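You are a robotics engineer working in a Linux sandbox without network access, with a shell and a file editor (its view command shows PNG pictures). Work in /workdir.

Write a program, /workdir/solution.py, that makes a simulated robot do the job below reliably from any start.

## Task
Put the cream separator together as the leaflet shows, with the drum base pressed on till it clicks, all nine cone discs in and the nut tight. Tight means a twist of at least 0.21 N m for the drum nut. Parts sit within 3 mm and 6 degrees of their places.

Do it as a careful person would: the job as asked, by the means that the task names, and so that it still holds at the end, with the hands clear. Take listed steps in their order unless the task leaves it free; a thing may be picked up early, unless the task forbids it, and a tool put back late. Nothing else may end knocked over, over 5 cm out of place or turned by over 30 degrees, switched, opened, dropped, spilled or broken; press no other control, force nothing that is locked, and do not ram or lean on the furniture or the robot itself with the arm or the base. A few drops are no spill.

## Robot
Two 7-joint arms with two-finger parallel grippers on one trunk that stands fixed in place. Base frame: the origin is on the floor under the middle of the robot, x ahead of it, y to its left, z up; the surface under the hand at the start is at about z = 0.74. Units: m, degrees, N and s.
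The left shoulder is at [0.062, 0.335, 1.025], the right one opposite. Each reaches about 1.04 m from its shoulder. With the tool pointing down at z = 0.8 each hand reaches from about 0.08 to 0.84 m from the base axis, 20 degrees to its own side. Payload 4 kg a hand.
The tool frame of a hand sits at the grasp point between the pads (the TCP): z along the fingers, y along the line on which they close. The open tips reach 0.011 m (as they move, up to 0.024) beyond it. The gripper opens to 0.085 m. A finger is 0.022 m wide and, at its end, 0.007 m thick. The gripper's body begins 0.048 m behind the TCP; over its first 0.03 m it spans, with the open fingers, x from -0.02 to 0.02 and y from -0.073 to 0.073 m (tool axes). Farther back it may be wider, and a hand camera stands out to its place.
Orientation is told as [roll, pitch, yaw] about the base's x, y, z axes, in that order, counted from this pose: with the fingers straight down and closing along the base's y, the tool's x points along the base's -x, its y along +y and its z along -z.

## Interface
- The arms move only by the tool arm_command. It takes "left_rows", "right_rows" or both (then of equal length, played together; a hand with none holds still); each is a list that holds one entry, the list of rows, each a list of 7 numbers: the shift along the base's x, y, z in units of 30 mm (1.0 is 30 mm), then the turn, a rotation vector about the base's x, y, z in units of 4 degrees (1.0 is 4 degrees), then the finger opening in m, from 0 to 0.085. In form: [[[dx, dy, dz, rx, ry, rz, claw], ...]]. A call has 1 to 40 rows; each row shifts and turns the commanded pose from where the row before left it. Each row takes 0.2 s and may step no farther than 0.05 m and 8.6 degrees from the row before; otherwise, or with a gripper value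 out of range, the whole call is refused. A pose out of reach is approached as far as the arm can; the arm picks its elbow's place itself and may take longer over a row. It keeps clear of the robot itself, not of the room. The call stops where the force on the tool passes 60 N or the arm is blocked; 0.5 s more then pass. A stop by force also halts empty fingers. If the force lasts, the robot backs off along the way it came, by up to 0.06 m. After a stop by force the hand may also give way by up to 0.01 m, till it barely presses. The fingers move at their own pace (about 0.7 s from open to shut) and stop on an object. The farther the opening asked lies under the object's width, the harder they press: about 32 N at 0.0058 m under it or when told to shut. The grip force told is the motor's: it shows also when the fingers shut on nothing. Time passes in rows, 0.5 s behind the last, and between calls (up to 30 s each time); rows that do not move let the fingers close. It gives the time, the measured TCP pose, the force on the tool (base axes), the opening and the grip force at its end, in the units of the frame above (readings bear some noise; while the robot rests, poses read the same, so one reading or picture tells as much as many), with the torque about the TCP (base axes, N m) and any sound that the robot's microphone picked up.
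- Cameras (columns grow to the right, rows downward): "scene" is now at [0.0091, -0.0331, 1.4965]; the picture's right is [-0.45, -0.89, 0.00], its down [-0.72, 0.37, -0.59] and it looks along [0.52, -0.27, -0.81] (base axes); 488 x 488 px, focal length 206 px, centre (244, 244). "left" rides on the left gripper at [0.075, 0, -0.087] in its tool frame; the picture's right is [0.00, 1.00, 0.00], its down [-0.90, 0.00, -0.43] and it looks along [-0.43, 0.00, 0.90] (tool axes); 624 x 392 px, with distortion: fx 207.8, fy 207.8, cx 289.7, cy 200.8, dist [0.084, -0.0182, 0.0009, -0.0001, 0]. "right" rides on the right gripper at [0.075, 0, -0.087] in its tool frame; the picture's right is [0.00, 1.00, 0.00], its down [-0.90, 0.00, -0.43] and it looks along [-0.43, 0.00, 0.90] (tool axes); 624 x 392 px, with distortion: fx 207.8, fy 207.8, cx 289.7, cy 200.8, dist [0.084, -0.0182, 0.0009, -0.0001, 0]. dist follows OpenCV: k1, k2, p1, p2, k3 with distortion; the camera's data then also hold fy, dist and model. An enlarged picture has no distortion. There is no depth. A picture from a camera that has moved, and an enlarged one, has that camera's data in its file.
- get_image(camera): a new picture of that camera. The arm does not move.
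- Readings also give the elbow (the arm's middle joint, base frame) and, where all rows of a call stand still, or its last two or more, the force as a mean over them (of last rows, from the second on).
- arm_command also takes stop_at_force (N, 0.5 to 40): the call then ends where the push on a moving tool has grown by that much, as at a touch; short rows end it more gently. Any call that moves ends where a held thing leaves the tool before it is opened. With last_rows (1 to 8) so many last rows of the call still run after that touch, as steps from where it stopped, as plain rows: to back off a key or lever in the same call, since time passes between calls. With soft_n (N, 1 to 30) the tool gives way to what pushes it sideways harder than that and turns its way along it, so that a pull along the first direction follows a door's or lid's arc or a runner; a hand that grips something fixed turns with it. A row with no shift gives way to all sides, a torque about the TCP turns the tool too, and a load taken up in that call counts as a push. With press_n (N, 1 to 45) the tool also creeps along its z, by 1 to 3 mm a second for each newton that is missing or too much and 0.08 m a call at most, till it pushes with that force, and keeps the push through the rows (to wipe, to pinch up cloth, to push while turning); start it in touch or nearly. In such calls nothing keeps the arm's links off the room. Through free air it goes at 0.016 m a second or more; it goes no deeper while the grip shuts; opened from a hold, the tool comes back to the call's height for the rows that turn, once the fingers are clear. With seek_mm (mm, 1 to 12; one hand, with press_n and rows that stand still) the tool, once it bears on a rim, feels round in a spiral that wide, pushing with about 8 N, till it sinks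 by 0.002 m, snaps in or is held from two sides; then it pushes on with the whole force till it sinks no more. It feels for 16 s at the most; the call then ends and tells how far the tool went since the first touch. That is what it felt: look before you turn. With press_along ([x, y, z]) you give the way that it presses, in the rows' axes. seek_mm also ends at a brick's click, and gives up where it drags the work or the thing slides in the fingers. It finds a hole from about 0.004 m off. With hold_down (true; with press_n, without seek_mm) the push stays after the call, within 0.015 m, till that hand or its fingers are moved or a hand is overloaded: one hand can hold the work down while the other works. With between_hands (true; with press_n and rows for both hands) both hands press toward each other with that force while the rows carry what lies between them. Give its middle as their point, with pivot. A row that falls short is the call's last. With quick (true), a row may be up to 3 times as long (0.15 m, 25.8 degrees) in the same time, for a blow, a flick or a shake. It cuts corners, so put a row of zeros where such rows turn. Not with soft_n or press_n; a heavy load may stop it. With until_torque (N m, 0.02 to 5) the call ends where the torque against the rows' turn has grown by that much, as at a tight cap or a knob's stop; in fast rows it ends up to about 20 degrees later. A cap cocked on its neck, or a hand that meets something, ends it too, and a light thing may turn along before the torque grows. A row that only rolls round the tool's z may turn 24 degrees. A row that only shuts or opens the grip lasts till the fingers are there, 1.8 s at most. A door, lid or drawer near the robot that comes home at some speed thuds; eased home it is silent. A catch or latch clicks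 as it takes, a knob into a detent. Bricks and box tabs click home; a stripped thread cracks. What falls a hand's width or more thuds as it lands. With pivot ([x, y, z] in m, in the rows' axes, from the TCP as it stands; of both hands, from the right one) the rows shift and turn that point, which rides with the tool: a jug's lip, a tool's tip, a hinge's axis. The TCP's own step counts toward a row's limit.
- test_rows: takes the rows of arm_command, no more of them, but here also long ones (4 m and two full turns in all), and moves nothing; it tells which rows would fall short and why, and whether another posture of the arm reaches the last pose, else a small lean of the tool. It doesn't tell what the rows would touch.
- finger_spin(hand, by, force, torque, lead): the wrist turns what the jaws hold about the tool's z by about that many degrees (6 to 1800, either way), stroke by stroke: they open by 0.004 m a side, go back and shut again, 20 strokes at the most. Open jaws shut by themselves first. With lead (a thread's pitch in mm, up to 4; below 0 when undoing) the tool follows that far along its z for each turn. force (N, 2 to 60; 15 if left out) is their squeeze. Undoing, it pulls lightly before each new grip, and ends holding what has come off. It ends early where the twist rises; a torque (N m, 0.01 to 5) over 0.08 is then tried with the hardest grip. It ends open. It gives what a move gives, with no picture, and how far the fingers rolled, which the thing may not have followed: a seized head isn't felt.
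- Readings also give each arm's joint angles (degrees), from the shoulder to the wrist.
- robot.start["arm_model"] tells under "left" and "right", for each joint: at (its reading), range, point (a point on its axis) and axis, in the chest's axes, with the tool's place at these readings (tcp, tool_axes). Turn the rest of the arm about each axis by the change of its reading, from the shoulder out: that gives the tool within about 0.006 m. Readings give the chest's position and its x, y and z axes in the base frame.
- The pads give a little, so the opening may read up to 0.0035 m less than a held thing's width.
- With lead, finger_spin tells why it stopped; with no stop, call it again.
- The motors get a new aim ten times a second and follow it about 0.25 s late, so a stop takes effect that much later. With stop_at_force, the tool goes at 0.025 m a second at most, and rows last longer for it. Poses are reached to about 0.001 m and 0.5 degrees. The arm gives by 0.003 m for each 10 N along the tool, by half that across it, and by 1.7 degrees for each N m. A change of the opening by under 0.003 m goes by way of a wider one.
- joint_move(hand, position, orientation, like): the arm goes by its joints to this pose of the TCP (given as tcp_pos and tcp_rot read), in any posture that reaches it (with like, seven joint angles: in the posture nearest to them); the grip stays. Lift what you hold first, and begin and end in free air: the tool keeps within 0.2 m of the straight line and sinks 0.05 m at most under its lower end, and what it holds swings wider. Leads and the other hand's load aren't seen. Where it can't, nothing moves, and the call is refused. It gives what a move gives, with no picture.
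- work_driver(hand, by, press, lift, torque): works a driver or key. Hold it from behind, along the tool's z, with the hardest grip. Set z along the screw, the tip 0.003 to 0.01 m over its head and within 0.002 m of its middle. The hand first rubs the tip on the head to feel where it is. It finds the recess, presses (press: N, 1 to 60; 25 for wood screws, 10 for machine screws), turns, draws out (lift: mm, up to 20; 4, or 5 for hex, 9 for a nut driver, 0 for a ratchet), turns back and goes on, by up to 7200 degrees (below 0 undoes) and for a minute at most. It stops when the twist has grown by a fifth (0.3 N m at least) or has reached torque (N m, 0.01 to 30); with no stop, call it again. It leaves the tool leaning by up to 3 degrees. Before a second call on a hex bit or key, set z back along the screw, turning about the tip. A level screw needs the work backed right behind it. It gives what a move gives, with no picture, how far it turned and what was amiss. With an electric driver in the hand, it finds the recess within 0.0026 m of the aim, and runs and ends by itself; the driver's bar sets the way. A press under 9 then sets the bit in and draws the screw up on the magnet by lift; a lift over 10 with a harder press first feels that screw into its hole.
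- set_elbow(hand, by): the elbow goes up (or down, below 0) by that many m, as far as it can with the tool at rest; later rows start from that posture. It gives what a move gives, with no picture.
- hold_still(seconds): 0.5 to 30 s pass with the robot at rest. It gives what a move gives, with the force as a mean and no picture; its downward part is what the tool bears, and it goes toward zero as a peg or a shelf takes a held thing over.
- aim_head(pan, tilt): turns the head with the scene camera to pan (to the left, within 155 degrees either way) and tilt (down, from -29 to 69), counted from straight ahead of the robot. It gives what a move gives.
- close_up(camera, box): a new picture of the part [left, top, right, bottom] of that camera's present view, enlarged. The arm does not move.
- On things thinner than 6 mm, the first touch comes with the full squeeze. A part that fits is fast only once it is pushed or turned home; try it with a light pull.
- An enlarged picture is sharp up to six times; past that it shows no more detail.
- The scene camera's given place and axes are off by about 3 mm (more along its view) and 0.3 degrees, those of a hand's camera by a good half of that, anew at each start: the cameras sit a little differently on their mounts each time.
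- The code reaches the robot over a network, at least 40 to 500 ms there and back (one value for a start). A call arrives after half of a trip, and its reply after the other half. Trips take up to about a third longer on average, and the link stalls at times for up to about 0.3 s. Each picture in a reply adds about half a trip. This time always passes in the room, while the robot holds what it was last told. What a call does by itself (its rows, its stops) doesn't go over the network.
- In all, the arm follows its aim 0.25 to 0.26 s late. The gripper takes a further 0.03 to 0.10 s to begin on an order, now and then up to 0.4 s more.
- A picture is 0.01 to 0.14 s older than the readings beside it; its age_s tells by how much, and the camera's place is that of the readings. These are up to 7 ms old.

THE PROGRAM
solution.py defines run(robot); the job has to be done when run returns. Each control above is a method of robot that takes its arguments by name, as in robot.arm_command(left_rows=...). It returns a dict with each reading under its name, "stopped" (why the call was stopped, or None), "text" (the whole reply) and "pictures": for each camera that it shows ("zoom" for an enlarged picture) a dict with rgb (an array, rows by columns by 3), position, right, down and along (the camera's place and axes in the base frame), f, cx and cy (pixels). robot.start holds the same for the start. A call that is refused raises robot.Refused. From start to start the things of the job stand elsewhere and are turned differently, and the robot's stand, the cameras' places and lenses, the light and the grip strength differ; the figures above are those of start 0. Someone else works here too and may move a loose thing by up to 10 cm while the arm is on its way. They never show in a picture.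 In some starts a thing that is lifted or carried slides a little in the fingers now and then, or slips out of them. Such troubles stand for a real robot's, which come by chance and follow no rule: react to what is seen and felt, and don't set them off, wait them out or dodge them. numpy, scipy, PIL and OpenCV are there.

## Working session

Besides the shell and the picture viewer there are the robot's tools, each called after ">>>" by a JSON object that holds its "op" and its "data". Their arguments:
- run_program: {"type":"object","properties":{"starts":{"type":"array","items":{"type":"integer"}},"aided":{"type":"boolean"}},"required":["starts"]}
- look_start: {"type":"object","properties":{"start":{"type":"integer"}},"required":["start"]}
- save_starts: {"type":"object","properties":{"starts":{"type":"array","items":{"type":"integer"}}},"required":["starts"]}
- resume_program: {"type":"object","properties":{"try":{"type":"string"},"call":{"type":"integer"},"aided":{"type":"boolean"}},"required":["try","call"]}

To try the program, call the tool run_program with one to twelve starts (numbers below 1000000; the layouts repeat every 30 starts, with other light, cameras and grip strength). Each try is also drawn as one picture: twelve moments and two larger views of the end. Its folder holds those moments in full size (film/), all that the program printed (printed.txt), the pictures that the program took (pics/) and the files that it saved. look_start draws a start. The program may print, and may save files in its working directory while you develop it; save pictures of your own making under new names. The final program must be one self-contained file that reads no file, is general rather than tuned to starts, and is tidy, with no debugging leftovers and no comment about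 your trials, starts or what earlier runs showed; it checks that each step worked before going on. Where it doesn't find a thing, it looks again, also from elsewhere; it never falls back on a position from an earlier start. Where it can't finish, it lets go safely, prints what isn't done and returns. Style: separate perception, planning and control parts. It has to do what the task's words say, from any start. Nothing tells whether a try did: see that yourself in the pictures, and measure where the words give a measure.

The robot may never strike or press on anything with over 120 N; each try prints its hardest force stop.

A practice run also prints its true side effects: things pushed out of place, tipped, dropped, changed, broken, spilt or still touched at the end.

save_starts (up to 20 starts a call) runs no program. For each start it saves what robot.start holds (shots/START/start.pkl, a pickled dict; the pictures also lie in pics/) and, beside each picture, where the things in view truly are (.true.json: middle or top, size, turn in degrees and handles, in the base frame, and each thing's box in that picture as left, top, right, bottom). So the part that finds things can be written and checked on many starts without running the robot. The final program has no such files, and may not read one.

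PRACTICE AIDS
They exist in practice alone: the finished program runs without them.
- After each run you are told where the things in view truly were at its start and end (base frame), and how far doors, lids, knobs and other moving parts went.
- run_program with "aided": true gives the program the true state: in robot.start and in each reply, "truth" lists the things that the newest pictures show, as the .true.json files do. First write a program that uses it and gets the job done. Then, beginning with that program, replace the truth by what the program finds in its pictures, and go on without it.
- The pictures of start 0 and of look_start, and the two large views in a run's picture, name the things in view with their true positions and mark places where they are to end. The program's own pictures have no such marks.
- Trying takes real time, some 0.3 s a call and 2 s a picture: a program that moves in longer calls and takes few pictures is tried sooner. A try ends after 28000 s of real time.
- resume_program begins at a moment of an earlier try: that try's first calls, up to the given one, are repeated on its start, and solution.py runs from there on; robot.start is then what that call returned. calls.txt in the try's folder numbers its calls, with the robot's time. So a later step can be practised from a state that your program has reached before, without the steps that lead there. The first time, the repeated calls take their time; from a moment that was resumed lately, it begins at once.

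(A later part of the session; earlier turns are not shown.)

```bash
cd /workdir/dev; cat src/30_perception.py; cat src/32_search.py
```

```text
# ======================================================================================================
# Perception
# ======================================================================================================

# Lowest and highest hue, and least saturation. Glare turns brass pale and greenish, or white.
COLOURS = {'red': (-20, 14, 0.25), 'orange': (8, 50, 0.25), 'brass': (25, 95, 0.1), 'yellow': (32, 70, 0.2),
           'green': (100, 165, 0.22), 'teal': (172, 203, 0.22), 'blue': (203, 245, 0.2)}


class Camera:
    """What is learnt about a camera: the colour that it gives to grey and the error of its mount."""

    def __init__(self, wide_picture):
        pixels = cv2.blur(np.asarray(wide_picture['rgb'], np.float32), (3, 3))[::3, ::3].reshape(-1, 3)
        pixels = pixels[(pixels.min(1) > 50) & (pixels.max(1) < 245)]
        tints = np.log(pixels / pixels[:, 1:2])
        grey = np.median(tints, 0)
        for width in (0.1, 0.06, 0.04, 0.03, 0.03):
            off = np.linalg.norm(tints - grey, axis=1)
            grey = tints[off <= max(width, off.min())].mean(0)
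        self.grey = np.exp(grey - grey.mean()).astype(np.float32)
        self.mount_error = np.zeros(6)


def told_pose(picture):
    axes = np.stack([picture['right'], picture['down'], picture['along']], 1)
    return Pose(1000 * np.asarray(picture['position']), Rotation.from_matrix(axes).as_matrix())


def sample(picture, pixels):
    return cv2.remap(picture, (pixels - 0.5).astype(np.float32), None, cv2.INTER_LINEAR,
                     borderMode=cv2.BORDER_REPLICATE)


class View:
    """An enlarged picture, the pose of its camera (x right, y down, z ahead) and what hides things in it."""

    def __init__(self, picture, camera):
        self.told = told_pose(picture)
        self.correct(camera.mount_error)
        self.focal, self.centre = picture['f'], np.array([picture['cx'], picture['cy']])
        rgb = np.asarray(picture['rgb'], np.float32) / camera.grey
        self.rgb = cv2.GaussianBlur(np.minimum(rgb, 255 / camera.grey.max()), (0, 0), 0.7)
        self.size = np.array(self.rgb.shape[1::-1])
        self.grain = 0.4 + np.median(np.linalg.norm(np.diff(self.rgb, axis=1), axis=-1))
        self.hiders = []

    def correct(self, mount_error):
        self.camera = self.told @ Pose().stepped(mount_error)

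    def project(self, points):
        local = self.camera.inverse @ points
        return self.centre + self.focal * local[..., :2] / np.maximum(local[..., 2:], 1.0)

    def project_sums(self, places, offsets):
        """The pixels of all the offsets from all the places."""
        x, y, z = (np.add.outer(one, other, dtype=np.float32)
                   for one, other in zip((self.camera.inverse @ places).T, (offsets @ self.camera.R).T))
        scale = np.float32(self.focal) / np.maximum(z, 1)
        return np.dstack([x * scale, y * scale]) + self.centre.astype(np.float32)

    def onto_level(self, pixels, height):
        """Where the rays through the pixels meet the level at this height."""
        rays = np.insert((pixels - self.centre) / self.focal, 2, 1.0, axis=-1) @ self.camera.R.T
        return self.camera.p + rays * (height - self.camera.p[2]) / np.minimum(rays[..., 2:], -0.2)

    def shows(self, pixels, border=3):
        return ((pixels > border) & (pixels < self.size - border)).all(-1)

    def sample(self, pixels):
        return sample(self.rgb, pixels)

    def sees(self, points, things):
        """Which of the points lie in the picture with none of the things in front of them."""
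        return self.unhidden(points, [*things, *self.hiders], self.shows(self.project(points)))

    def unhidden(self, points, things, among=True):
        seen = np.broadcast_to(among, len(points)).copy()
        rays = unit(self.camera.p - points)
        for thing in things:
            ahead = ((thing.middle - points) * rays).sum(1)
            miss = np.linalg.norm(points + rays * ahead[:, None] - thing.middle, axis=1)
            crossing = np.flatnonzero(seen & (miss < thing.radius) & (ahead > -thing.radius))
            strides = np.arange(0, 2 * thing.radius, max(1.2, thing.radius / 70))
            depths = np.maximum(ahead[crossing, None] - thing.radius, 1.2) + strides
            inside = thing.distance(points[crossing, None] + rays[crossing, None] * depths[..., None]) < -0.3
            seen[crossing] = ~inside.any(1)
        return seen


def has_colour(rgb, colour):
    """How far each pixel has the colour, from 0 to 1."""
    hue, saturation, value = np.moveaxis(cv2.cvtColor(rgb / np.float32(255), cv2.COLOR_RGB2HSV), -1, 0)
    if colour == 'plain':
        return saturation < 0.25
    if colour == 'dark':
        return (saturation < 0.28) & (value < 0.42)
    low, high, least = COLOURS[colour]
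    glare = (colour == 'brass') & (value > 0.8) & (saturation <= least)
    return ((hue - low) % 360 < high - low) * (saturation > least) * (value > 0.08) + 0.65 * glare


def colour_share(view, points, colour):
    """For each row of points, the share of those in the picture that have the colour."""
    pixels = view.project(points)
    shown = view.shows(pixels)
    return (has_colour(view.sample(pixels), colour) * shown).sum(-1) / np.maximum(shown.sum(-1), 3)


def own_colour(views, thing, others=()):
    """The share of the thing's visible faces that have its colour."""
    points = thing.pose @ thing.shape.face_points
    coloured = np.concatenate([has_colour(view.sample(view.project(points)[None]), thing.shape.colour)[0]
                               [view.sees(points, others)] for view in views])
    return coloured.sum() / max(len(coloured), 3)


@dataclass
class Slack:
    """How far off a guessed pose may be."""
    across: float
    height: float
    tilt: float
    heading: float = 4.0

    @property
    def spread(self):
        return np.array([self.across, self.across, self.height, self.tilt, self.tilt, self.heading])


@dataclass
class Fit:
    pose: Pose
    match: float = 0.0  # share of the visible contour that lies on edges of the picture
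    seen: float = 0.0  # share of the contour that is visible
    pivot: np.ndarray = None
    weight: np.ndarray = None  # information matrix of a step about the pivot

    @property
    def good(self):
        return self.match > 0.5 and self.seen > 0.15


def edges_across(view, pixels, tangents, reach, count=10):
    """Offsets and strengths (0 to 1) of the picture's edges that run along the tangents, within reach."""
    normals = tangents[:, ::-1] * (1, -1)
    offsets = np.arange(-reach - 2, reach + 2.1, 0.5)
    scan = pixels[:, None] + normals[:, None] * offsets[:, None]
    before, middle, after = (view.sample(scan + tangents[:, None] * shift) for shift in (-1.5, 0, 1.5))
    slope = np.linalg.norm(np.gradient(before + middle + after, 0.5, axis=1), axis=-1) / 3
    skew = np.linalg.norm(after - before, axis=-1) / 3
    left, here, right = slope[:, :-2], slope[:, 1:-1], slope[:, 2:]
    clear = np.maximum(slope - 1.5 * skew - 0.5 * view.grain, 0)
    dominant = slope / (ndimage.maximum_filter1d(slope, 13, axis=1) + 1e-6)
    strength = (clear / (clear + view.grain) * dominant)[:, 1:-1] * ((here >= left) & (here > right))
    place = offsets[1:-1] + 0.25 * (left - right) / np.minimum(left - 2 * here + right, -1e-6)
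    best = np.argsort(-strength, axis=1)[:, :count]
    return np.take_along_axis(place, best, 1), np.take_along_axis(strength, best, 1)


def match_edges(jacobian, offsets, strengths, spread, prior, starts, blurs):
    """Anneals each start toward the step that lays the contour on edges; returns the likeliest step."""
    evidence = 40.0 / len(jacobian)
    products = (jacobian[:, :, None] * jacobian[:, None]).reshape(len(jacobian), -1)
    steps = starts
    for blur in blurs:
        shifts = steps @ jacobian.T
        pull = strengths * np.exp(-0.5 * np.minimum(((offsets - shifts[..., None]) / blur) ** 2, 60))
        total = pull.sum(-1) + 0.15
        weight = (evidence / blur ** 2 * (1 - 0.15 / total) @ products).reshape(-1, 6, 6)
        goal = evidence / blur ** 2 * ((pull * offsets).sum(-1) / total) @ jacobian + prior / spread ** 2
        steps = np.linalg.solve(weight + np.diag(spread ** -2.0), goal[..., None])[..., 0]
    best = np.argmax(evidence * np.log(total).sum(1) - 0.5 * (((steps - prior) / spread) ** 2).sum(1))
    return steps[best], weight[best], np.mean(total[best] > 0.3)


def fit(views, guess, slack, others=(), pivot=None, tries=60):
    """The pose near the guessed thing's at which its contour lies best on the edges of the pictures."""
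    random = np.random.default_rng(0)
    pose, spread = guess.pose, slack.spread
    pivot = guess.middle if pivot is None else pivot
    moved = np.zeros(6)
    for share, count in ((1.0, tries), (0.25, tries // 4 + 1), (0.0, 1)):
        scans, seen = [], 0.0
        for view in views:
            points, directions = guess.shape.contour(pose.inverse @ view.camera.p)
            points, directions = pose @ points, directions @ pose.R.T
            visible = view.sees(points, [Thing(guess.shape, pose), *others])
            seen = max(seen, visible.mean())
            if visible.sum() < 12:
                continue
            points, pixels = points[visible], view.project(points[visible])
            tangents = unit(view.project(points + 0.01 * directions[visible]) - pixels)
            motions = [*np.broadcast_to(np.eye(3)[:, None], (3, *points.shape)),
                       *np.radians(np.cross(np.eye(3)[:, None], points - pivot - moved[:3]))]
            jacobian = np.stack([((view.project(points + 0.01 * motion) - pixels) / 0.01
                                  * tangents[:, ::-1] * (1, -1)).sum(1) for motion in motions], 1)
            sway = share * np.sqrt(((jacobian * spread) ** 2).sum(1).mean())
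            scans.append((jacobian, *edges_across(view, pixels, tangents, min(2.5 * sway + 3, 90)), sway))
        if not scans:
            return Fit(guess.pose)
        jacobian, offsets, strengths = (np.concatenate([scan[i] for scan in scans]) for i in range(3))
        starts = random.normal(size=(count, 6)) * spread * share
        starts[0] = 0
        blurs = np.geomspace(max(0.35 * scans[0][3], 1.0), 0.7, 14 if share else 6)
        step, weight, match = match_edges(jacobian, offsets, strengths, spread, -moved, starts, blurs)
        pose = pose.stepped(step, pivot + moved[:3])
        moved += step
    return Fit(pose, match, seen, pivot + moved[:3], weight)


def edge_directions(rgb, grain):
    """For each pixel, the cosine and sine of twice the bearing across its edge, weighted by the edge's clearness."""
    across, along = (cv2.Sobel(rgb, -1, *order, scale=1 / 8) for order in ((1, 0), (0, 1)))
    xx, yy, xy = (np.einsum('ijk,ijk->ij', a, b) for a, b in ((across, across), (along, along), (across, along)))
    return np.stack([xx - yy, 2 * xy]) / (xx + yy + (1.5 * grain) ** 2)


class Sheet:
    """A level rectangle of cells, onto which pictures are laid as if seen from straight above."""

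    def __init__(self, corners, cell):
        (left, near), (right, far) = np.min(corners, 0)[:2], np.max(corners, 0)[:2]
        self.cell = cell
        self.places = np.stack(np.meshgrid(np.arange(left, right, cell), np.arange(near, far, cell)), -1)

    @classmethod
    def under(cls, view, height):
        """The sheet that the view covers."""
        corners = view.onto_level(np.array(list(product(*zip((0, 0), view.size)))), height)
        return cls(corners, max(1.0, np.sqrt(np.ptp(corners[:, :2], axis=0).prod() / view.size.prod())))

    def picture(self, view, height):
        """What the view shows of the level at this height, and where it shows it."""
        pixels = view.project(np.insert(self.places, 2, height, axis=-1))
        return view.sample(pixels), view.shows(pixels)

    def roundness(self, view, radius, height):
        """For each place, how much of a level circle round it runs along edges of the picture."""
        rgb, shown = self.picture(view, height)
        span = int(radius / self.cell) + 3
        y, x = np.mgrid[-span:span + 1, -span:span + 1]
        band = np.exp(-0.5 * (np.hypot(x, y) - radius / self.cell) ** 2)
        return sum(cv2.filter2D(field * shown, -1, band * wave(2 * np.arctan2(y, x)) / band.sum(),
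                                borderType=cv2.BORDER_CONSTANT)
                   for field, wave in zip(edge_directions(rgb, view.grain), (np.cos, np.sin)))


def with_heading(views, thing):
    """The thing, if it is a spout, turned about its axis so that its snout lies where its colour shows."""
    if thing.shape not in SPOUTS:
        return thing
    poses = [thing.pose.spun(yaw) for yaw in range(0, 360, 3)]
    shares = sum(colour_share(view, np.array([pose @ SNOUT for pose in poses]), thing.shape.colour) for view in views)
    return Thing(thing.shape, poses[np.argmax(ndimage.gaussian_filter1d(shares, 1.5, mode='wrap'))])


def faces_so(views, thing, if_hidden):
    """Whether the views show the thing's snout, if it has one, where its pose puts it."""
    if thing.shape not in SPOUTS:
        return True
    snout = thing.pose @ SNOUT
    shares = [colour_share(view, snout[None, seen], thing.shape.colour)[0]
              for view in views if (seen := view.sees(snout, [])).sum() > 5]
    return max(shares) > 0.3 if shares else if_hidden


def find_label(view, stack):
    """The pose of the stack's base with the heading at which the view plainly shows its label, or None."""
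    fits = [fit([view], Thing(LABEL, pose), Slack(0.3, 0.3, 0.05, 8), [Thing(HOUSING, pose), *stack[1:]], pose.p, 30)
            for pose in stack[0].pose.spun(ALL_ROUND)]
    best = max(fits, key=lambda found: found.match * (found.seen > 0.24))
    return yawed(best.pose.heading, stack[0].pose.p) if best.match > 0.68 and best.seen > 0.24 else None


def round_guesses(view, shape, sheet, level, count):
    """Upright poses on this level at which the picture shows the shape's main circles and its colour."""
    score = np.mean([sheet.roundness(view, radius, level + height) for radius, height in shape.circles[:3]], 0)
    peaks = (score == ndimage.maximum_filter(score, 9)) & (score > 0.17)
    if not peaks.any():
        return []
    places = np.insert(sheet.places[peaks][np.argsort(-score[peaks])], 2, level, axis=1)
    coloured = colour_share(view, places[:, None] + shape.face_points, shape.colour) > 0.45
    return [Pose(place) for place in places[coloured][:count]]


def plug_guesses(view, sheet, level):
    """Poses of the plug, lying either way round or standing, for each green patch of its size."""
    rgb, shown = sheet.picture(view, level + 4)
    patches, count = ndimage.label(ndimage.binary_opening(has_colour(rgb, 'green') * shown))
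    areas = np.bincount(patches.ravel()) * sheet.cell ** 2
    guesses = []
    for index in np.flatnonzero((areas > 200) & (areas < 3000)):
        places = sheet.places[patches == index]
        direction = np.linalg.svd(places - places.mean(0), full_matrices=False)[2][0]
        extent = (places - places.mean(0)) @ direction
        middle = np.r_[places.mean(0) + direction * (extent.min() + extent.max()) / 2, level + 4]
        for way in (0, 180):
            lying = turned(pitch=92, yaw=bearing(direction) + way)
            guesses.append(Pose(middle - 40 * lying[:, 2], lying))
        standing = view.onto_level(view.project(middle), level + 65) - 65 * UP
        guesses += [Pose(standing, turned(yaw=yaw)) for yaw in (0, 45, 90, 135)]
    return guesses


def rating(views, shape, found, others):
    """How well a fit bears out that it is this shape, from 0 to 1."""
    toppling = shape is PLUG and 5 < found.pose.tilt < 60
    colour = own_colour(views, Thing(shape, found.pose), others)
    return found.match * min(1.0, found.seen / 0.6) * min(1.0, colour / 0.8) * (0.7 if toppling else 1.0)


def bear_out(view, shape, guesses, slack, others):
    """Those of the guesses that a fit bears out, as sightings (rating, thing)."""
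    sightings = []
    for guess in guesses:
        rough = fit([view], Thing(shape, guess), slack, others, tries=60)
        if rough.match > 0.3:
            fine = fit([view], with_heading([view], Thing(shape, rough.pose)), Slack(1.5, 4, 3), others, tries=20)
            sightings.append((rating([view], shape, fine, others), Thing(shape, fine.pose)))
    return [entry for entry in sightings if entry[0] > 0.55]


def search(view, shape, level, count, others):
    """Sightings of everything at about this level that looks like the shape as it is laid out."""
    sheet = Sheet.under(view, level)
    guesses = plug_guesses(view, sheet, level) if shape is PLUG else round_guesses(view, shape, sheet, level, count)
    return bear_out(view, shape, guesses, Slack(4, 6, 5, 10), others)


ATTITUDES = np.array([turned(pitch=tilt, yaw=yaw) for tilt in range(0, 181, 15)
                      for yaw in np.linspace(0, 360, int(24 * np.sin(np.radians(tilt))) + 1, endpoint=False)])


def strange_edges(view, known, blur):
    """The directions of those edges of the view that the known things do not account for."""
    fields, taken = np.dstack(edge_directions(view.rgb, view.grain)), np.zeros(view.rgb.shape[:2], np.uint8)
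    for thing in known:
        if thing.shape.circles:
            points, directions = thing.shape.contour(thing.pose.inverse @ view.camera.p)
            strokes = np.stack([view.project(thing.pose @ (points + side * directions)) for side in (-2.5, 2.5)], 1)
            strokes = strokes[view.sees(thing.pose @ points, known)].astype(np.int32)
            cv2.polylines(taken, list(strokes), False, 1, int(blur) + 3)
    fields = cv2.GaussianBlur(fields * (1 - taken[..., None]), (0, 0), blur)
    fields[[0, -1]] = fields[:, [0, -1]] = 0
    return fields


def edge_scores(view, shape, poses, places, known):
    """How well the view's edges bear out the shape in each of the poses, shifted to each of the places."""
    centre = places.mean(0)
    fields = strange_edges(view, known, 1.3 * view.focal / np.linalg.norm(centre - view.camera.p))
    scores = np.zeros((len(poses.p), len(places)), np.float32)
    for pose, row in zip(poses, scores):
        there = pose.shifted(centre)
        points, directions = shape.contour(there.inverse @ view.camera.p)
        visible = np.flatnonzero(view.unhidden(there @ points, [Thing(shape, there)]))
        chosen = visible[::len(visible) // 50 + 1]
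        along = view.project(there @ (points + directions)[chosen]) - view.project(there @ points[chosen])
        doubled = 2 * np.arctan2(along[:, 0], -along[:, 1])
        wanted = np.c_[np.cos(doubled), np.sin(doubled)].astype(np.float32)
        if len(chosen) > 12 and np.linalg.norm(wanted.mean(0)) < 0.6:  # seen edge on, it would match any straight line
            row[:] = np.concatenate([
                np.einsum('ijk,jk->i', sample(fields, view.project_sums(batch, pose @ points[chosen])), wanted)
                for batch in np.array_split(places, len(places) // 4000 + 1)]) / len(chosen) * len(visible) ** 0.25
    return scores


def cuts_into(thing, others, depth):
    """Whether the thing would reach so deep into one of the others, or be that very one."""
    return any(min(clearance(thing.skin(), [other], 0), clearance(other.skin(), [thing], 0)) < -depth
               or other.shape is thing.shape and np.linalg.norm(other.middle - thing.middle) < 2.8 for other in others)


def tumbled_guesses(views, shape, places, others):
    """Likely poses of the shape in any attitude, with its lowest point at the height of one of the places."""
    places = places[np.any([view.shows(view.project(places)) for view in views], 0)]
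    if not len(places):
        return []
    if shape is PLUG:
        levels = np.arange(places[:, 2].min(), places[:, 2].max() + 1, 15)
        return [guess for view, level in product(views, levels)
                for guess in plug_guesses(view, Sheet.under(view, level), level)
                if not cuts_into(Thing(shape, guess), others, 5)]
    poses = Pose(-(ATTITUDES @ shape.ball[0]) * (1, 1, 0) - (ATTITUDES[:, 2] @ shape.skin().T).min(1)[:, None] * UP,
                 ATTITUDES)
    scores = sum(edge_scores(view, shape, poses, places, others) for view in views)
    tops = np.argsort(-scores, axis=1)[:, :60]
    turns, spots = np.repeat(np.arange(len(tops)), tops.shape[1]), tops.ravel()
    worth, poses = scores[turns, spots], poses[turns].shifted(places[spots])
    skins = poses.p[:, None] + shape.skin()[::len(shape.skin()) // 60 + 1] @ poses.R.transpose(0, 2, 1)
    for other in others:
        near = np.flatnonzero(np.linalg.norm(poses.p - other.middle, axis=1) < other.radius + 2 * shape.ball[1])
        worth[near[other.distance(skins[near]).min(1) < -4]] = 0
    guesses = []
    while len(guesses) < 16 and worth.max() > 0:
        guesses.append(poses[worth.argmax()])
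        apart = np.linalg.norm(poses.p - guesses[-1].p, axis=1)
        worth[apart < 15] *= 0.93
        worth[(apart < 8) & (angle_between(poses.axis, guesses[-1].axis) < 20)] = 0
    return guesses


def search_tumbled(view, shape, places, others):
    """Sightings of the shape, however it lies at one of the places."""
    guesses = tumbled_guesses([view], shape, places, others)
    return [entry for entry in bear_out(view, shape, guesses, Slack(3, 8, 8, 8), others) if entry[0] > 0.68]


def make_out(views, shape, places, others, guesses=()):
    """A part that may have fallen, as several views together show it; None if they do not bear it out."""
    best, part = 0.62, None
    for guess in [*guesses, *tumbled_guesses(views, shape, places, others)]:
        rough = fit(views, Thing(shape, guess), Slack(4, 6, 6, 8), others, tries=60)
        if rough.match > 0.3:
            fine = fit(views, with_heading(views, Thing(shape, rough.pose)), Slack(1.5, 2, 3), others, tries=30)
            worth = rating(views, shape, fine, others) + 0.03 * (fine.pose.tilt < 10)
            if worth > best and not cuts_into(Thing(shape, fine.pose), others, 3):
                best, part = worth, Thing(shape, fine.pose)
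    if part and shape in REVERSIBLE and part.pose.tilt > 90:
        part.pose = part.pose @ Pose(REVERSIBLE[shape] * UP, turned(roll=180))
    return part


def still_there(view, thing, others):
    """False if the view shows the thing's place well, and does not show it there."""
    found = fit([view], thing, Slack(2.5, 4, 3), others, tries=20)
    return found.seen < 0.5 or found.match > 0.55


def overlapping(one, other):
    """Whether two sightings claim the same piece of the table."""
    if PLUG in (one.shape, other.shape):
        return np.linalg.norm((one.middle - other.middle)[:2]) < 10
    widths = [max(r for r, _ in thing.shape.outline) for thing in (one, other)]
    return np.linalg.norm((one.pose.p - other.pose.p)[:2]) < 0.7 * sum(widths)


def pick_out(sightings, wanted, known=()):
    """Sightings of the wanted shapes that overlap neither each other nor known things.

    Where two claim one place, the one that explains more edges wins.
    """
    def evidence(sighting):
        return (sighting[0] - 0.58) * sum(radius for radius, _ in sighting[1].shape.circles) ** 0.75

    wanted, chosen = list(wanted), []
    for _, thing in sorted(sightings, key=evidence, reverse=True):
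        if thing.shape in wanted and not any(overlapping(thing, other) for other in [*chosen, *known]):
            chosen.append(thing)
            wanted.remove(thing.shape)
    return chosen


def find_mats(views):
    sheet = Sheet([(150, -1000), (1000, 550)], 2.0)
    teal = 0.0
    for view in views:
        rgb, shown = sheet.picture(view, TABLE_HEIGHT + MAT_THICKNESS)
        teal = teal + has_colour(rgb, 'teal') * shown
    patches, count = ndimage.label(ndimage.binary_opening(teal, np.ones((13, 13))))
    mats = []
    for index in range(1, count + 1):
        places = sheet.places[patches == index]
        if len(places) * sheet.cell ** 2 > 20000:
            middle, (length, width), yaw = cv2.minAreaRect(places.astype(np.float32))
            block = ((-length / 2 - 1, -width / 2 - 1, 0), (length / 2 + 1, width / 2 + 1, MAT_THICKNESS))
            mats.append(Thing(Shape('mat', blocks=(block,)), yawed(yaw, (*middle, TABLE_HEIGHT))))
    return mats


def find_leaflet(view):
    """The leaflet, as the leaning board that is brighter than what lies round it, or None."""
    def border(inset):
        corners = [(0, 210 - inset, inset), (0, 210 - inset, 300 - inset), (0, inset - 210, 300 - inset),
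                   (0, inset - 210, inset)]
        return np.concatenate([np.linspace(corners[i - 1], corners[i], 9)[1:-1] for i in range(4)])

    places = np.insert(Sheet([(500, -600), (1050, 300)], 7.0).places.reshape(-1, 2), 2, TABLE_HEIGHT, axis=1)
    best, pose = 0.0, None
    for yaw in range(-30, 31, 3):
        leaning = Pose(R=turned(pitch=LEAFLET_LEAN, yaw=yaw))
        inside, outside = (view.sample(view.project(places[:, None] + leaning @ border(inset))).mean(-1)
                           for inset in (7, -7))
        contrast = np.tanh(np.log((inside + 1) / (outside + 1)) / 0.1).mean(1)
        if contrast.max() > best:
            best, pose = contrast.max(), leaning.shifted(places[contrast.argmax()])
    return Thing(LEAFLET, pose) if best > 0.5 else None


def calibrate(views, thing, camera):
    """Corrects the camera's mount and the thing's place till all views agree about the thing.

    The thing is round and stands upright at a known height. Returns whether they came to agree.
    """
    doubt = np.array([2, 2, 4, 0.2, 0.2, 0.2, 100, 100, 0.1, 0.05, 0.05, 0.05])
    error = camera.mount_error
    for slack in (Slack(4, 5, 1.5), Slack(1, 1, 0.7), Slack(0.5, 0.5, 0.4)):
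        fits = [fit([view], thing, slack, tries=100) for view in views]
        if not all(found.good for found in fits):
            return False
        normal = np.diag(doubt ** -2.0)
        goal = normal @ np.r_[-error, np.zeros(6)]
        for view, found in zip(views, fits):
            axes, lever = view.camera.R, found.pivot - view.camera.p
            effect = np.hstack([np.zeros((6, 6)), np.eye(6)])
            effect[:3, :3], effect[3:, 3:6] = -axes, -axes
            effect[:3, 3:6] = -np.radians(np.cross(axes.T, lever).T)
            normal += effect.T @ found.weight @ effect
            goal += effect.T @ found.weight @ np.r_[found.pivot - thing.middle, thing.pose.step_to(found.pose)[3:]]
        change, step = np.linalg.solve(normal, goal).reshape(2, 6)
        error = error + change
        thing.pose = thing.pose.shifted(step[:3] * (1, 1, 0))
        for view in views:
            view.correct(error)
    if max(np.linalg.norm(found.pivot - thing.middle) for found in fits) > 1.5:
        return False
    camera.mount_error = error
    return True
```

```bash
cd /workdir/dev; sed -n 1,300p src/40_planning.py
```

```text
# ======================================================================================================
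# Planning
# ======================================================================================================

UPPER_ARM, FOREARM, WRIST = 420.0, 314.0, 309.0
WIDE_OPEN = 85.0
HOVER = 70.0  # how far off a part the hand has its last look at it
WITHDRAWN = 130.0  # how far off the other hand it turns on its side for a handover


class Reach:
    """What an arm can do with its elbow up."""

    def __init__(self, shoulder):
        self.shoulder = shoulder
        self.shunned = []  # poses of the hand that have just let it down

    def joints(self, hand):
        """The ways from the shoulder to the elbow and to the wrist."""
        to_wrist = hand.p + WRIST * hand.axis - self.shoulder
        span, along = np.linalg.norm(to_wrist, axis=-1, keepdims=True), unit(to_wrist)
        ahead = (UPPER_ARM ** 2 - FOREARM ** 2 + span ** 2) / (2 * span)
        aside = np.sqrt(np.maximum(UPPER_ARM ** 2 - ahead ** 2, 0))
        return along * ahead + unit(UP - along * along[..., 2:]) * aside, to_wrist

    def strain(self, hand):
        """How near the arm is to its limits with the hand at this pose.

        It is infinite beyond them, and where the arm has been let down twice.
        """
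        elbow, wrist = self.joints(hand)
        hinge = np.cross(wrist - elbow, -hand.axis)
        shares = np.abs([(np.linalg.norm(wrist, axis=-1) - 497) / 227,
                         (angle_between(wrist - elbow, -hand.axis) - 64) / 50,
                         angle_between(hinge, np.cross(UP, wrist)) / 120,
                         angle_between(hinge, -hand.R[..., 1]) / 165])
        doubt = sum(4 * np.exp(-((hand.p - other.p) ** 2).sum(-1) / 60 ** 2 - ((hand.R - other.R) ** 2).sum((-2, -1)))
                    for other in self.shunned)
        return np.where((shares.max(0) < 1) & (doubt < 6), (shares ** 8).sum(0) + doubt, np.inf)

    def faults(self, hands):
        """How ill a way through these poses suits the arm. With the elbow over it, the shoulder may wind up."""
        elbow, wrist = self.joints(hands)
        outward = (elbow * unit(wrist * (1, 1, 0))).sum(-1)
        return 20 * np.isinf(self.strain(hands)).sum() + (outward < 40).sum()

    def winding(self, hand, wrist_roll=0.0):
        """The hand's yaw, counted on so that the last joint never has to pass its stop between two poses."""
        middle = bearing(hand.p + WRIST * hand.axis - self.shoulder) + 180 + wrist_roll
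        return middle + wrapped(bearing(hand.R[:, 1]) - 90 - middle)


class Bench:
    """What stands where."""

    def __init__(self):
        self.table = Thing(TABLE, Pose(TABLE_HEIGHT * UP))
        self.mats, self.fixtures, self.loose, self.stack = [], [], [], []

    @property
    def ground(self):
        return [self.table, *self.mats]

    def standing(self, *but):
        return [thing for thing in self.fixtures + self.loose + self.stack if thing not in but]

    def obstacles(self, *but):
        return self.ground + self.standing(*but)

    def without(self, part):
        other = copy(self)
        other.loose = [thing for thing in self.loose if thing is not part]
        return other

    def over_stack(self, place):
        return np.linalg.norm((place - self.stack[0].pose.p)[:2]) < 65

    def level(self, places):
        """The height of the table or mat at these places."""
        probes = np.insert(np.asarray(places, float)[..., :2], 2, TABLE_HEIGHT + MAT_THICKNESS / 2, axis=-1)
        return TABLE_HEIGHT + MAT_THICKNESS * np.any([mat.distance(probes) < 0 for mat in self.mats], axis=0)

    def spots(self, centre, radius, gap):
        """Points on the ground round the centre."""
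        places = Sheet([centre - radius, centre + radius], gap).places.reshape(-1, 2)
        return np.insert(places, 2, self.level(places), axis=1)

    def spots_among(self, centre, radius, gap):
        """Points all through the space round the centre in which a part may come to lie on or in other things."""
        ground = self.spots(centre, radius, gap)
        ground = ground[np.linalg.norm((ground - centre)[:, :2], axis=1) < radius]
        tops = np.max([top_of([thing]) * (np.linalg.norm((ground - thing.middle)[:, :2], axis=1) < thing.radius + 15)
                       for thing in self.stack + self.loose], axis=0)
        levels = [ground + height * UP for height in np.arange(gap, 270, gap)]
        return np.concatenate([level[(tops - 94 < level[:, 2]) & (level[:, 2] < tops + gap / 2)] for level in levels])

    @property
    def hiders(self):
        """The big things behind which others may be hidden."""
        return self.stack + [thing for thing in self.fixtures if thing.shape is LEAFLET]

    def waiting(self, shape):
        return [part for part in self.loose if part.shape is shape]

    def stacked(self, shape):
        return [thing for thing in self.stack if thing.shape is shape]

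    @property
    def to_mount(self):
        return ORDER[len(self.stack[1:]):]

    def add_loose(self, part):
        """Notes a part, never sunk into the ground, and the peg or rails that it waits on."""
        points = part.skin()
        height = (points[:, 2] - self.level(points)).min()
        part.pose = part.pose.shifted(max(-height, 0) * UP)
        self.loose.append(part)
        if part.shape in RAISED and 4 < height < 30 and self.mats and clearance(part.pose.p[None], self.fixtures) > 20:
            mat = min(self.mats, key=lambda mat: np.linalg.norm(mat.pose.p - part.pose.p))
            self.fixtures.append(Thing(RAILS if part.shape is RING else PEG, Pose(part.pose.p, mat.pose.R)))

    def move_stack(self, member, pose):
        """Moves the stack over the table so that this member of it comes to the pose."""
        motion = yawed(pose.heading, pose.p * (1, 1, 0)) @ yawed(member.pose.heading, member.pose.p * (1, 1, 0)).inverse
        for thing in self.stack:
            thing.pose = motion @ thing.pose


def top_of(things):
    return max(thing.skin()[:, 2].max() for thing in things)


def hand_points(opening, load=None):
    """Points all over the hand, and over what it holds, in the hand's frame."""
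    return np.concatenate([fingers(round(opening)).skin(4.0), PALM.skin(14.0)] + ([load.skin()] if load else []))


def hand_body(hand, opening):
    return [Thing(fingers(round(opening)), hand), Thing(PALM, hand)]


@dataclass
class Hold:
    """Where the fingers take a part: across `width`, with their tips at height `tips`, never under `floor`.

    They open by `play` more than that, and may stay higher by `spare` where something is in their way.
    """
    width: float
    tips: float
    floor: float
    play: float
    most_lean: float = 40.0
    off_axis: float = 0.0
    spare: float = 0.0


HOLDS = {
    DRUM: Hold(16, 64, 50, 24), RING: Hold(70, -5, -7.5, 12, most_lean=30, spare=5.2),
    DISC: Hold(58, -9, -14.5, 14, spare=9.2), TOP_DISC: Hold(28, 15.5, 13.5, 16), HOOD: Hold(38, 62.5, 60.5, 16),
    NUT: Hold(32.2, 2.5, 2, 12, spare=4), CHAMBER: Hold(68.8, 15, 12.5, 14),
    FLOAT: Hold(14, 13.8, 13.3, 16, most_lean=30), BOWL: Hold(2.6, 50, 47, 13, most_lean=20, off_axis=73.9),
    MILK_SPOUT: Hold(4.0, 21, 20, 13, most_lean=20, off_axis=53.7),
    CREAM_SPOUT: Hold(4.0, 21, 20, 13, most_lean=20, off_axis=53.7)}


# Where else a part can be taken, however it lies: the height, the distance from the axis, the width,
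# and how steep the line is on which the fingers close.
PINCHES = {
    DRUM: ((40, 0, 16, 0), (6, 0, 77.6, 0)),
    RING: ((1.75, 0, 70, 0), (1.75, 32.4, 3.5, 90)),
    **dict.fromkeys((DISC, TOP_DISC), ((1, 0, 58, 0), (2.8, 25.2, 3.6, 53))),
    HOOD: ((10, 0, 68.9, 0), (30, 0, 68.9, 0), (8, 32.4, 4, 0)),
    NUT: ((6, 0, 32.2, 0), (6, 12, 12.1, 90)),
    **dict.fromkeys(SPOUTS, ((25, 53.7, 4, 0), (10, 48, 14.5, 0))),
    CHAMBER: ((23, 0, 68.8, 0), (1.5, 49.4, 2.9, 0), (5, 49, 10, 90)),
    FLOAT: ((3, 0, 57.8, 0), (5.5, 22, 11, 90)),
    BOWL: ((57, 73.9, 2.6, 0), (4, 0, 78.6, 0))}


@dataclass
class Grip:
    hand: Pose  # in the part's frame
    width: float
    opening: float
    cost: float
    spare: float = 0.0
    grounded: bool = False  # whether the finger tips go down to the ground


def round_grips(shape):
    hold = HOLDS[shape]
    for lean in np.arange(0, hold.most_lean + 1, 10):
        contact = max(hold.tips + 4, hold.floor + 4 * np.cos(np.radians(lean)) + 11 * np.sin(np.radians(lean)))
        for side, yaw in product({hold.off_axis, -hold.off_axis}, ALL_ROUND):
            hand = Pose().spun(yaw) @ Pose((0, side, contact), turned(pitch=lean)).raised(tip_reach(hold.width) - 4)
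            yield Grip(hand, hold.width, hold.width + hold.play, lean / 10, hold.spare)
            if hold.tips < 0:
                rise = -hold.tips - 3
                yield Grip(hand.shifted(rise * UP), hold.width, hold.width + 7, lean / 10 + 3, hold.spare - rise)


def plug_grips(pose):
    """A standing plug is pinched from above; a lying one is taken aslant, by its handle or its stem."""
    if pose.tilt < 30:
        for lean, yaw in product((0, 15, 30), (90, 270)):
            hand = Pose().spun(yaw) @ Pose((0, 0, 70), turned(pitch=lean)).raised(tip_reach(10))
            yield Grip(hand, 10.0, 28.0, lean / 10)
        return
    top_up = Pose().spun(0 if pose.R[2, 0] > 0 else 180)
    for slant, flip, (width, place, cost) in product((35, 45, 60, 75, 90, 105), (0, 180), ((34, 61, 0), (10, 35, 1))):
        tips = (11 * abs(np.cos(np.radians(slant))) - 5, 0, place + slant / 9)
        hand = top_up @ Pose(tips, turned(pitch=slant)).raised(tip_reach(width)).spun(flip)
        lean = (pose @ hand).tilt
        yield Grip(hand, width, width + 12, cost + lean / 30 + max(slant - 45, 0) / 45 + flip / 180, spare=3.5)


def grips(part):
    return plug_grips(part.pose) if part.shape is PLUG else round_grips(part.shape)


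def rescue_grips(part):
    """Grips from above on a part that has fallen over."""
    for (height, off_axis, width, slope), lean, depth in product(PINCHES[part.shape], range(-180, 180, 15), (4, 8)):
        for side in (1, -1) if off_axis else (1,):
            pinch = Pose((0, side * off_axis, height), turned(roll=side * slope) @ turned(pitch=lean))
            hands = Pose().spun(ALL_ROUND + bearing(part.pose.R[2])) @ pinch.raised(tip_reach(width) - depth)
            for hand, there in zip(hands, part.pose @ hands):
                skew = abs(there.R[2, 1])
                if there.tilt < 55 and skew < 0.8:
                    opening = min(width + 12 + 2 * depth * skew * bool(slope), WIDE_OPEN)
                    yield Grip(hand, width, opening, there.tilt / 30 + skew + 4 / depth + bool(slope), spare=2.0)


def over_ground(grip, part, bench):
    """The grip, raised where the shut fingers would go into the ground; None if that takes too much."""
    hand = part.pose @ grip.hand
    if hand.p[2] > TABLE_HEIGHT + 45 and hand.tilt < 45:
        return grip
    tips = hand @ np.concatenate([fingers(round(opening)).skin(4.0) for opening in (grip.width, grip.opening)])
    depth = (bench.level(tips) - tips[:, 2]).max()
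    if depth < -1.2:
        return grip
    if depth > grip.spare + 2.2:
        return None
    return replace(grip, hand=part.pose.inverse @ hand.shifted(depth * UP), opening=min(grip.opening, grip.width + 9),
                   cost=grip.cost + 2 * max(depth - grip.spare, 0), grounded=True)


@dataclass
class Goal:
    """Where a part is to be set down from above."""
    base: Thing  # what it comes to rest on, or is guided by
    choices: Pose  # the poses that it may have, in the frame of the base
    entry: float  # the height over them at which it may first touch
    staging: float  # a height over them at which it is clear of everything
    most_lean: float = 90.0  # of the hand

    @property
    def poses(self):
        return self.base.pose @ self.choices


# For each part: the part that guides it, its height on that when seated, and when it may first touch.
SEATS = {
    DRUM: (HOUSING, 61.2, 78), RING: (DRUM, 5.2, 50), DISC: (DRUM, 13.1, 85), TOP_DISC: (DRUM, 12.2, 85),
    HOOD: (DRUM, 8.5, 65), NUT: (DRUM, 81.4, 96), MILK_SPOUT: (HOUSING, 103.1, 140),
    CREAM_SPOUT: (MILK_SPOUT, 26.0, 33), CHAMBER: (CREAM_SPOUT, 26.0, 33), FLOAT: (CHAMBER, 10.2, 37),
    BOWL: (CHAMBER, 27.0, 37), PLUG: (BOWL, 10.0, 26)}
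DISC_PITCH = 4.0
HEADINGS = {MILK_SPOUT: [-50], CREAM_SPOUT: [50], PLUG: [0, 180]}  # from the label's, as the leaflet shows them


def seat_for(shape, bench):
    guide_shape, height, entry = SEATS[shape]
    guide = bench.stacked(guide_shape)[0]
    if shape in (DISC, TOP_DISC):
        height += DISC_PITCH * len(bench.stacked(DISC))
    headings = np.add(HEADINGS.get(shape, ALL_ROUND), bench.stack[0].pose.heading - guide.pose.heading)
    staging = top_of(bench.stack) + 22 - guide.pose.p[2] - height
    return Goal(guide, yawed(headings, height * UP), entry - height, staging, 3.0 if shape is NUT else 90.0)


def resting_place(shape, pose, bench):
    """The goal of putting a part down in this pose."""
    spins = [0] if shape in HEADINGS or pose.tilt > 10 else ALL_ROUND
    return Goal(bench.table, bench.table.pose.inverse @ pose.spun(spins), 20.0, 45.0)


def headroom(points, place, bench):
    """The room that a hand has on its way down past the tall things, if it goes to a place beside the stack."""
    heights = () if bench.over_stack(place) else range(45, 270, 25)
    return min((clearance(points + height * UP, bench.hiders, 17) - 5 for height in heights), default=12.0)


def plan_setting(reach, goal, load, opening, bench, hand_now):
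    """The best of the goal's poses for this load, as (cost, index), or None."""
    hands = goal.poses @ load.pose.inverse
    costs = (reach.strain(hands) + reach.strain(hands.shifted(goal.staging * UP))
             + angle_between(hands.R[..., 1], hand_now.R[:, 1]) / 180)
    costs[hands.tilt > goal.most_lean] = np.inf
```

```bash
cd /workdir/dev; sed -n 301,560p src/40_planning.py
```

```text
    others = [thing for thing in bench.standing(*bench.stack) if thing.shape not in (PEG, RAILS)]
    points = hand_points(opening)
    for index in np.argsort(costs):
        if np.isinf(costs[index]):
            break
        if (clearance(hands[index] @ points, others, 8) > 6
                and clearance(hands[index].raised(11) @ points, bench.ground, 3) > -5
                and headroom(hands[index] @ points, goal.poses.p[index], bench) > 3):
            return costs[index], index
    return None


def free_way_in(part, grip, bench):
    """The room that the open hand has on its way down to this grip."""
    hand = part.pose @ grip.hand @ hand_points(grip.opening)
    points = np.concatenate([hand + height * UP for height in (0, 6, 12, 20, 30)])
    if (clearance(points, [part], 3) < 0.4 or clearance(points + 2 * UP, bench.ground, 3) < 0
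            or clearance(part.pose @ grip.hand @ fingers(round(grip.width)).skin(4.0), [part], 3) < -1.6):
        return 0.0
    return min(clearance(points, bench.standing(part), 12), headroom(hand, part.middle, bench))


def ranked(reach, part, candidates, bench, hand_now):
    """The grips that this arm can reach over the ground, as (cost, grip), the easiest first."""
    candidates = list(filter(None, (over_ground(grip, part, bench) for grip in candidates)))
    if not candidates:
        return []
    hands = part.pose @ batch([grip.hand for grip in candidates])
    costs = ([grip.cost for grip in candidates] + reach.strain(hands) + reach.strain(hands.shifted(HOVER * UP))
             + angle_between(hands.R[..., 1], hand_now.R[:, 1]) / 180)
    return [(costs[index], candidates[index]) for index in np.argsort(costs) if np.isfinite(costs[index])]


def plan_grip(reach, part, goal, bench, hand_now, most_cost=np.inf):
    """The best grip with which this arm can take the part and bring it to the goal: (cost, grip) or None."""
    bench, best = bench.without(part), None
    for cost, grip in ranked(reach, part, grips(part), bench, hand_now):
        if cost >= most_cost:
            break
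        load = Thing(part.shape, grip.hand.inverse)
        setting = plan_setting(reach, goal, load, grip.width + 8, bench, part.pose @ grip.hand)
        if setting and cost + setting[0] < most_cost:
            room = free_way_in(part, grip, bench)
            if room > 1.5 and cost + setting[0] + 6 / room - 0.5 < most_cost:
                most_cost = cost + setting[0] + 6 / room - 0.5
                best = most_cost, grip
    return best


def can_swing(reach, hand, points, bench):
    """Whether the hand can turn about its TCP from upright to this pose."""
    poses = sweep(hand.aligned(UP), hand, 0, np.linspace(0, 1, 13))
    return (all(np.isfinite(reach.strain(pose)) for pose in poses)
            and all(clearance(pose @ points, bench.obstacles(), 21) > 20 for pose in poses[::-2]))


def meeting_poses(giver, taker, giving, taking):
    """Poses of a part in the air at which two arms can reach these hand poses on it, the easiest first."""
    level = Pose().aligned(taking.axis - giving.axis).R.T
    side = np.sign(taker.shoulder[1])
    turns = np.array([turned(yaw=yaw) @ turned(roll=-90 * side) @ turned(yaw=spin) @ level
                      for yaw, spin in product((-25, 0, 25), ALL_ROUND)])
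    places = np.array(list(product((380, 470), (-240, -120, 0, 120), (900, 980, 1060, 1140))))
    poses = Pose(np.repeat(places, len(turns), axis=0), np.tile(turns, (len(places), 1, 1)))
    costs = poses.p[:, 2] / 150
    for reach, hands in ((giver, poses @ giving), (taker, poses @ taking)):
        costs = costs + reach.strain(hands) + reach.strain(hands.raised(WITHDRAWN))
        costs[hands.tilt > 105] = np.inf
    return [poses[index] for index in np.argsort(costs)[:150] if np.isfinite(costs[index])]


def plan_handover(giver, taker, load, width, goal, bench):
    """Where the load is passed on, and the other hand's grip that gets it to the goal: (pose, grip) or None."""
    giving, options = load.pose.inverse, []
    for grip in round_grips(load.shape):
        points = grip.hand @ np.concatenate([hand_points(grip.opening), fingers(round(grip.width)).skin(4.0)])
        ways = [points + back * way for back in (0, 15, 40) for way in (grip.hand.axis, -giving.axis)]
        room = clearance(np.concatenate(ways), hand_body(giving, width) + hand_body(giving, width + 10), 15)
        if room > 4:
            options.append((grip.cost + 20 / room, grip))
    onward = (grip for _, grip in sorted(options, key=lambda option: option[0])
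              if plan_setting(taker, goal, Thing(load.shape, grip.hand.inverse), grip.width + 8, bench, Pose()))
    for grip in islice(onward, 6):
        for pose in meeting_poses(giver, taker, giving, grip.hand):
            if all(can_swing(reach, (pose @ hand).raised(back), hand_points(70, Thing(load.shape, hand.inverse)), bench)
                   for (reach, hand), back in product(((giver, giving), (taker, grip.hand)), (0, WITHDRAWN))):
                return pose, grip
    return None


def plan_rescue(giver, taker, part, goal, bench, hand_now):
    """A grip with which one arm can take a fallen part and pass it to the other: (cost, grip) or None."""
    bench, options = bench.without(part), []
    for cost, grip in ranked(giver, part, rescue_grips(part), bench, hand_now):
        room = free_way_in(part, grip, bench)
        if room > 1.5:
            options.append((cost + 6 / room, grip))
        if len(options) > 20:
            break
    for cost, grip in sorted(options, key=lambda option: option[0])[::4]:
        if plan_handover(giver, taker, Thing(part.shape, grip.hand.inverse), grip.width, goal, bench):
            return cost, grip
    return None


def lowest_release(hand, openings, bench):
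    """How far over this pose the hand has to stay to be clear of the stack and the ground, or None."""
    tips = hand @ np.concatenate([fingers(round(opening)).skin(4.0) for opening in openings])
    skin = np.concatenate([thing.skin() for thing in bench.stack])
    for height in np.arange(0, 60, 1.0):
        if (clearance(tips + height * UP, bench.stack + bench.ground, 3) > 0.5
                and Thing(PALM, hand.shifted(height * UP)).distance(skin).min() > 3):
            return height
    return None


def plan_nudge(reach, part, seat):
    """Where shut fingers touch the high side of a part that hangs over its seat, and their drag; or None."""
    offset = (part.pose.p - seat.p) * (1, 1, 0)
    outward = unit(offset - 30 * part.pose.axis * (1, 1, 0))
    tips = seat.p * (1, 1, 0) + outward * np.clip(offset @ outward + 31, 33, 38) + top_of([part]) * UP
    hands = yawed(bearing(outward) + np.array([-10, 0, 10, 170, 180, 190]), tips + tip_reach(0) * UP)
    costs = reach.strain(hands) + (0.2, 0, 0.2, 0.2, 0, 0.2)
    drag = -outward * np.clip(offset @ outward + 1, 2.5, tips @ outward - seat.p @ outward - 29.5)
    return (hands[np.argmin(costs)], drag) if np.isfinite(costs.min()) else None


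def plan_shove(reach, part, bench):
    """Where shut fingers touch a part that no grip can take, and their way on from there; or None."""
    others, skin = bench.standing(part), part.skin(4.0)
    prop = min(others, key=lambda thing: thing.distance(skin).min())
    away = unit((part.middle - prop.pose.p) * (1, 1, 0))
    for point in skin[np.argsort(-skin @ (UP + away))[:80:4]]:
        drop = np.clip(point[2] - bench.level(point) - 4, 0, 20)
        for hand in (yawed(bearing(away) + yaw, point + 4 * away + tip_reach(0) * UP) for yaw in (0, 180, 20, 160)):
            way = 32 * away - drop * UP
            points = np.concatenate([hand.shifted(share * way) @ hand_points(0) for share in (0, 0.25, 0.5, 1)])
            if reach.strain(hand) < 1.5 and clearance(points, others, 3) > 1:
                return hand, way
    return None


def free_places(part, attitude, bench, near):
    """Poses with this attitude in which the part could lie well clear of the rest, at some places near a point."""
    lying = Pose(-attitude @ part.shape.ball[0] * (part.shape is PLUG), attitude)
    lying.p[2] = -(part.shape.skin() @ attitude[2]).min()
    width = np.hypot(*(lying @ part.shape.skin())[:, :2].T).max() + 6
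    outline = cv2.convexHull(np.concatenate([mat.skin(100.0) for mat in bench.mats])[:, :2].astype(np.float32))

    def free(spot):
        cover = spot + np.concatenate([round_points(radius, 10, 24) for radius in (width, width / 2, 0)])
        return (cv2.pointPolygonTest(outline, tuple(spot[:2]), True) > width and (bench.level(cover) == spot[2]).all()
                and clearance(cover, bench.standing(part), 40) > 20 and clearance(cover, bench.stack[:1], 70) > 50)

    spots = []
    for spot in sorted(bench.spots(near, 480.0, 30.0), key=lambda spot: np.linalg.norm(spot - near)):
        if len(spots) < 6 and all(np.linalg.norm(spot - other) > 65 for other in spots) and free(spot):
            spots.append(spot)
    return [yawed(heading, spot) @ lying for spot in spots
            for heading in (ALL_ROUND[::2] if part.shape in HEADINGS or lying.tilt > 10 else [0])]


def at_rest(part):
    """The attitude in which a part is laid down."""
    if part.shape is PLUG:
        return turned(pitch=92.7) @ turned(yaw=180 * (part.pose.R[2, 0] > 0))
    return np.eye(3)


# Lines of sight in the hand's frame that pass the fingers; the last one passes any load too.
AHEAD, TO_LEFT, TO_RIGHT, BESIDE = unit(np.array([(24, 0, -100), (20, 70, -100), (20, -70, -100), (-8, 75, -100)]))


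def plan_view(reach, eye, point, sight, points, bench, hand_now, earlier=()):
    """A pose of the hand, unlike the earlier ones, at which the sight from its camera ends at the point, or None."""
    options = []
    for lean, yaw in product((-15, 0, 15, 30, 45), ALL_ROUND):
        turn = turned(pitch=lean, yaw=yaw)
        hand = Pose(point - turn @ (eye + sight), turn)
        cost = reach.strain(hand) + abs(lean) / 45 + np.linalg.norm(hand_now.step_to(hand)[3:]) / 180
        for other in earlier:
            cost += 3 * np.exp(-(np.linalg.norm(other.step_to(hand)[3:]) / 70) ** 2)
            cost += 3 * np.exp(-(angle_between(other @ eye - point, hand @ eye - point) / 22) ** 2)
        options.append((cost, hand))
    for cost, hand in sorted(options, key=lambda option: option[0]):
        if np.isfinite(cost) and clearance(hand @ points, bench.obstacles()) > 20:
            return hand
    return None


def sweep(start, end, turn, shares):
    """Poses at these shares of the straight way from start to end, on which the hand yaws by `turn`."""
    step = start.step_to(end.stepped(np.r_[0, 0, 0, -turn * UP]))
    swings = Rotation.from_rotvec(np.outer(shares, step[3:]), degrees=True).as_matrix()
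    return list(Pose(start.p + np.outer(shares, step[:3]), yawed(turn * shares).R @ swings @ start.R))


def plan_route(reach, start, end, turn, points, obstacles, keep_low):
    """The clear way up, across and down that suits the arm best, as legs (from, to, yaw), or None.

    Where a leaning hand cannot go so high, it crosses upright. With `keep_low` it rises to a high end only near it.
    The way across may bulge away from the shoulder or toward it.
    """
    def clear(pose):
        return clearance(pose @ points, obstacles, 13) > 12

    def lifted(pose, level):
        return pose.shifted(max(level - pose.p[2], 0) * UP)

    def way(one, other, yaw):
        step = one.step_to(other)
        count = int(max(np.linalg.norm(step[:3]) / 15, abs(yaw) / 8, angle_between(one.axis, other.axis) / 4))
        return sweep(one, other, yaw, np.linspace(0, 1, count + 2))

    def stops(pose, level, upright):
        if not upright or pose.tilt < 3:
            return [pose, lifted(pose, level)]
        free = next(filter(clear, (pose.shifted(height * UP) for height in range(0, 150, 15))), pose)
        return [pose, free, lifted(free.aligned(UP), level)]

    def routes():
        back = (start.p - end.p) * (1, 1, 0)
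        for level in np.arange(start.p[2] + 10, end.p[2] - 30, 10) if keep_low else ():
            feet = (end.shifted(gap * unit(back) + (level - end.p[2]) * UP)
                    for gap in np.arange(60, min(np.linalg.norm(back) - 20, 200), 15))
            for foot in islice(filter(clear, feet), 0, 3, 2):
                yield [start, lifted(start, level)], [foot, lifted(foot, end.p[2]), end]
        low, high = sorted((start.p[2], end.p[2]))
        for level, upright in product([*np.arange(high, high + 300, 15), *np.arange(high, low, -30)], (False, True)):
            yield stops(start, level, upright), stops(end, level, upright)[::-1]

    def across(one, other, bulge):
        middle, = sweep(one, other, turn, np.array([0.5]))
        middle.p += bulge * unit((middle.p - reach.shoulder) * (1, 1, 0))
        return [(one, middle, turn / 2), (middle, other, turn / 2)] if bulge else [(one, other, turn)]

    best, least_faults = None, np.inf
    for bulge, (first, last) in product((0, 110, -110, -200), routes()):
        legs = [*zip(first, first[1:], [0, 0]), *across(first[-1], last[0], bulge), *zip(last, last[1:], [0, 0])]
        faults = reach.faults(batch([pose for leg in legs for pose in way(*leg)[1:]])) + abs(bulge) / 30
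        crossing = [leg for leg in legs if np.abs(leg[0].step_to(leg[1])[[0, 1, 3, 4, 5]]).max() > 0.1
                    or leg in legs[1:-1]]
        if faults < least_faults and all(clear(pose) for leg in crossing for pose in way(*leg)):
            best, least_faults = legs, faults
        if least_faults <= abs(bulge) / 30:
            break
    return best
```

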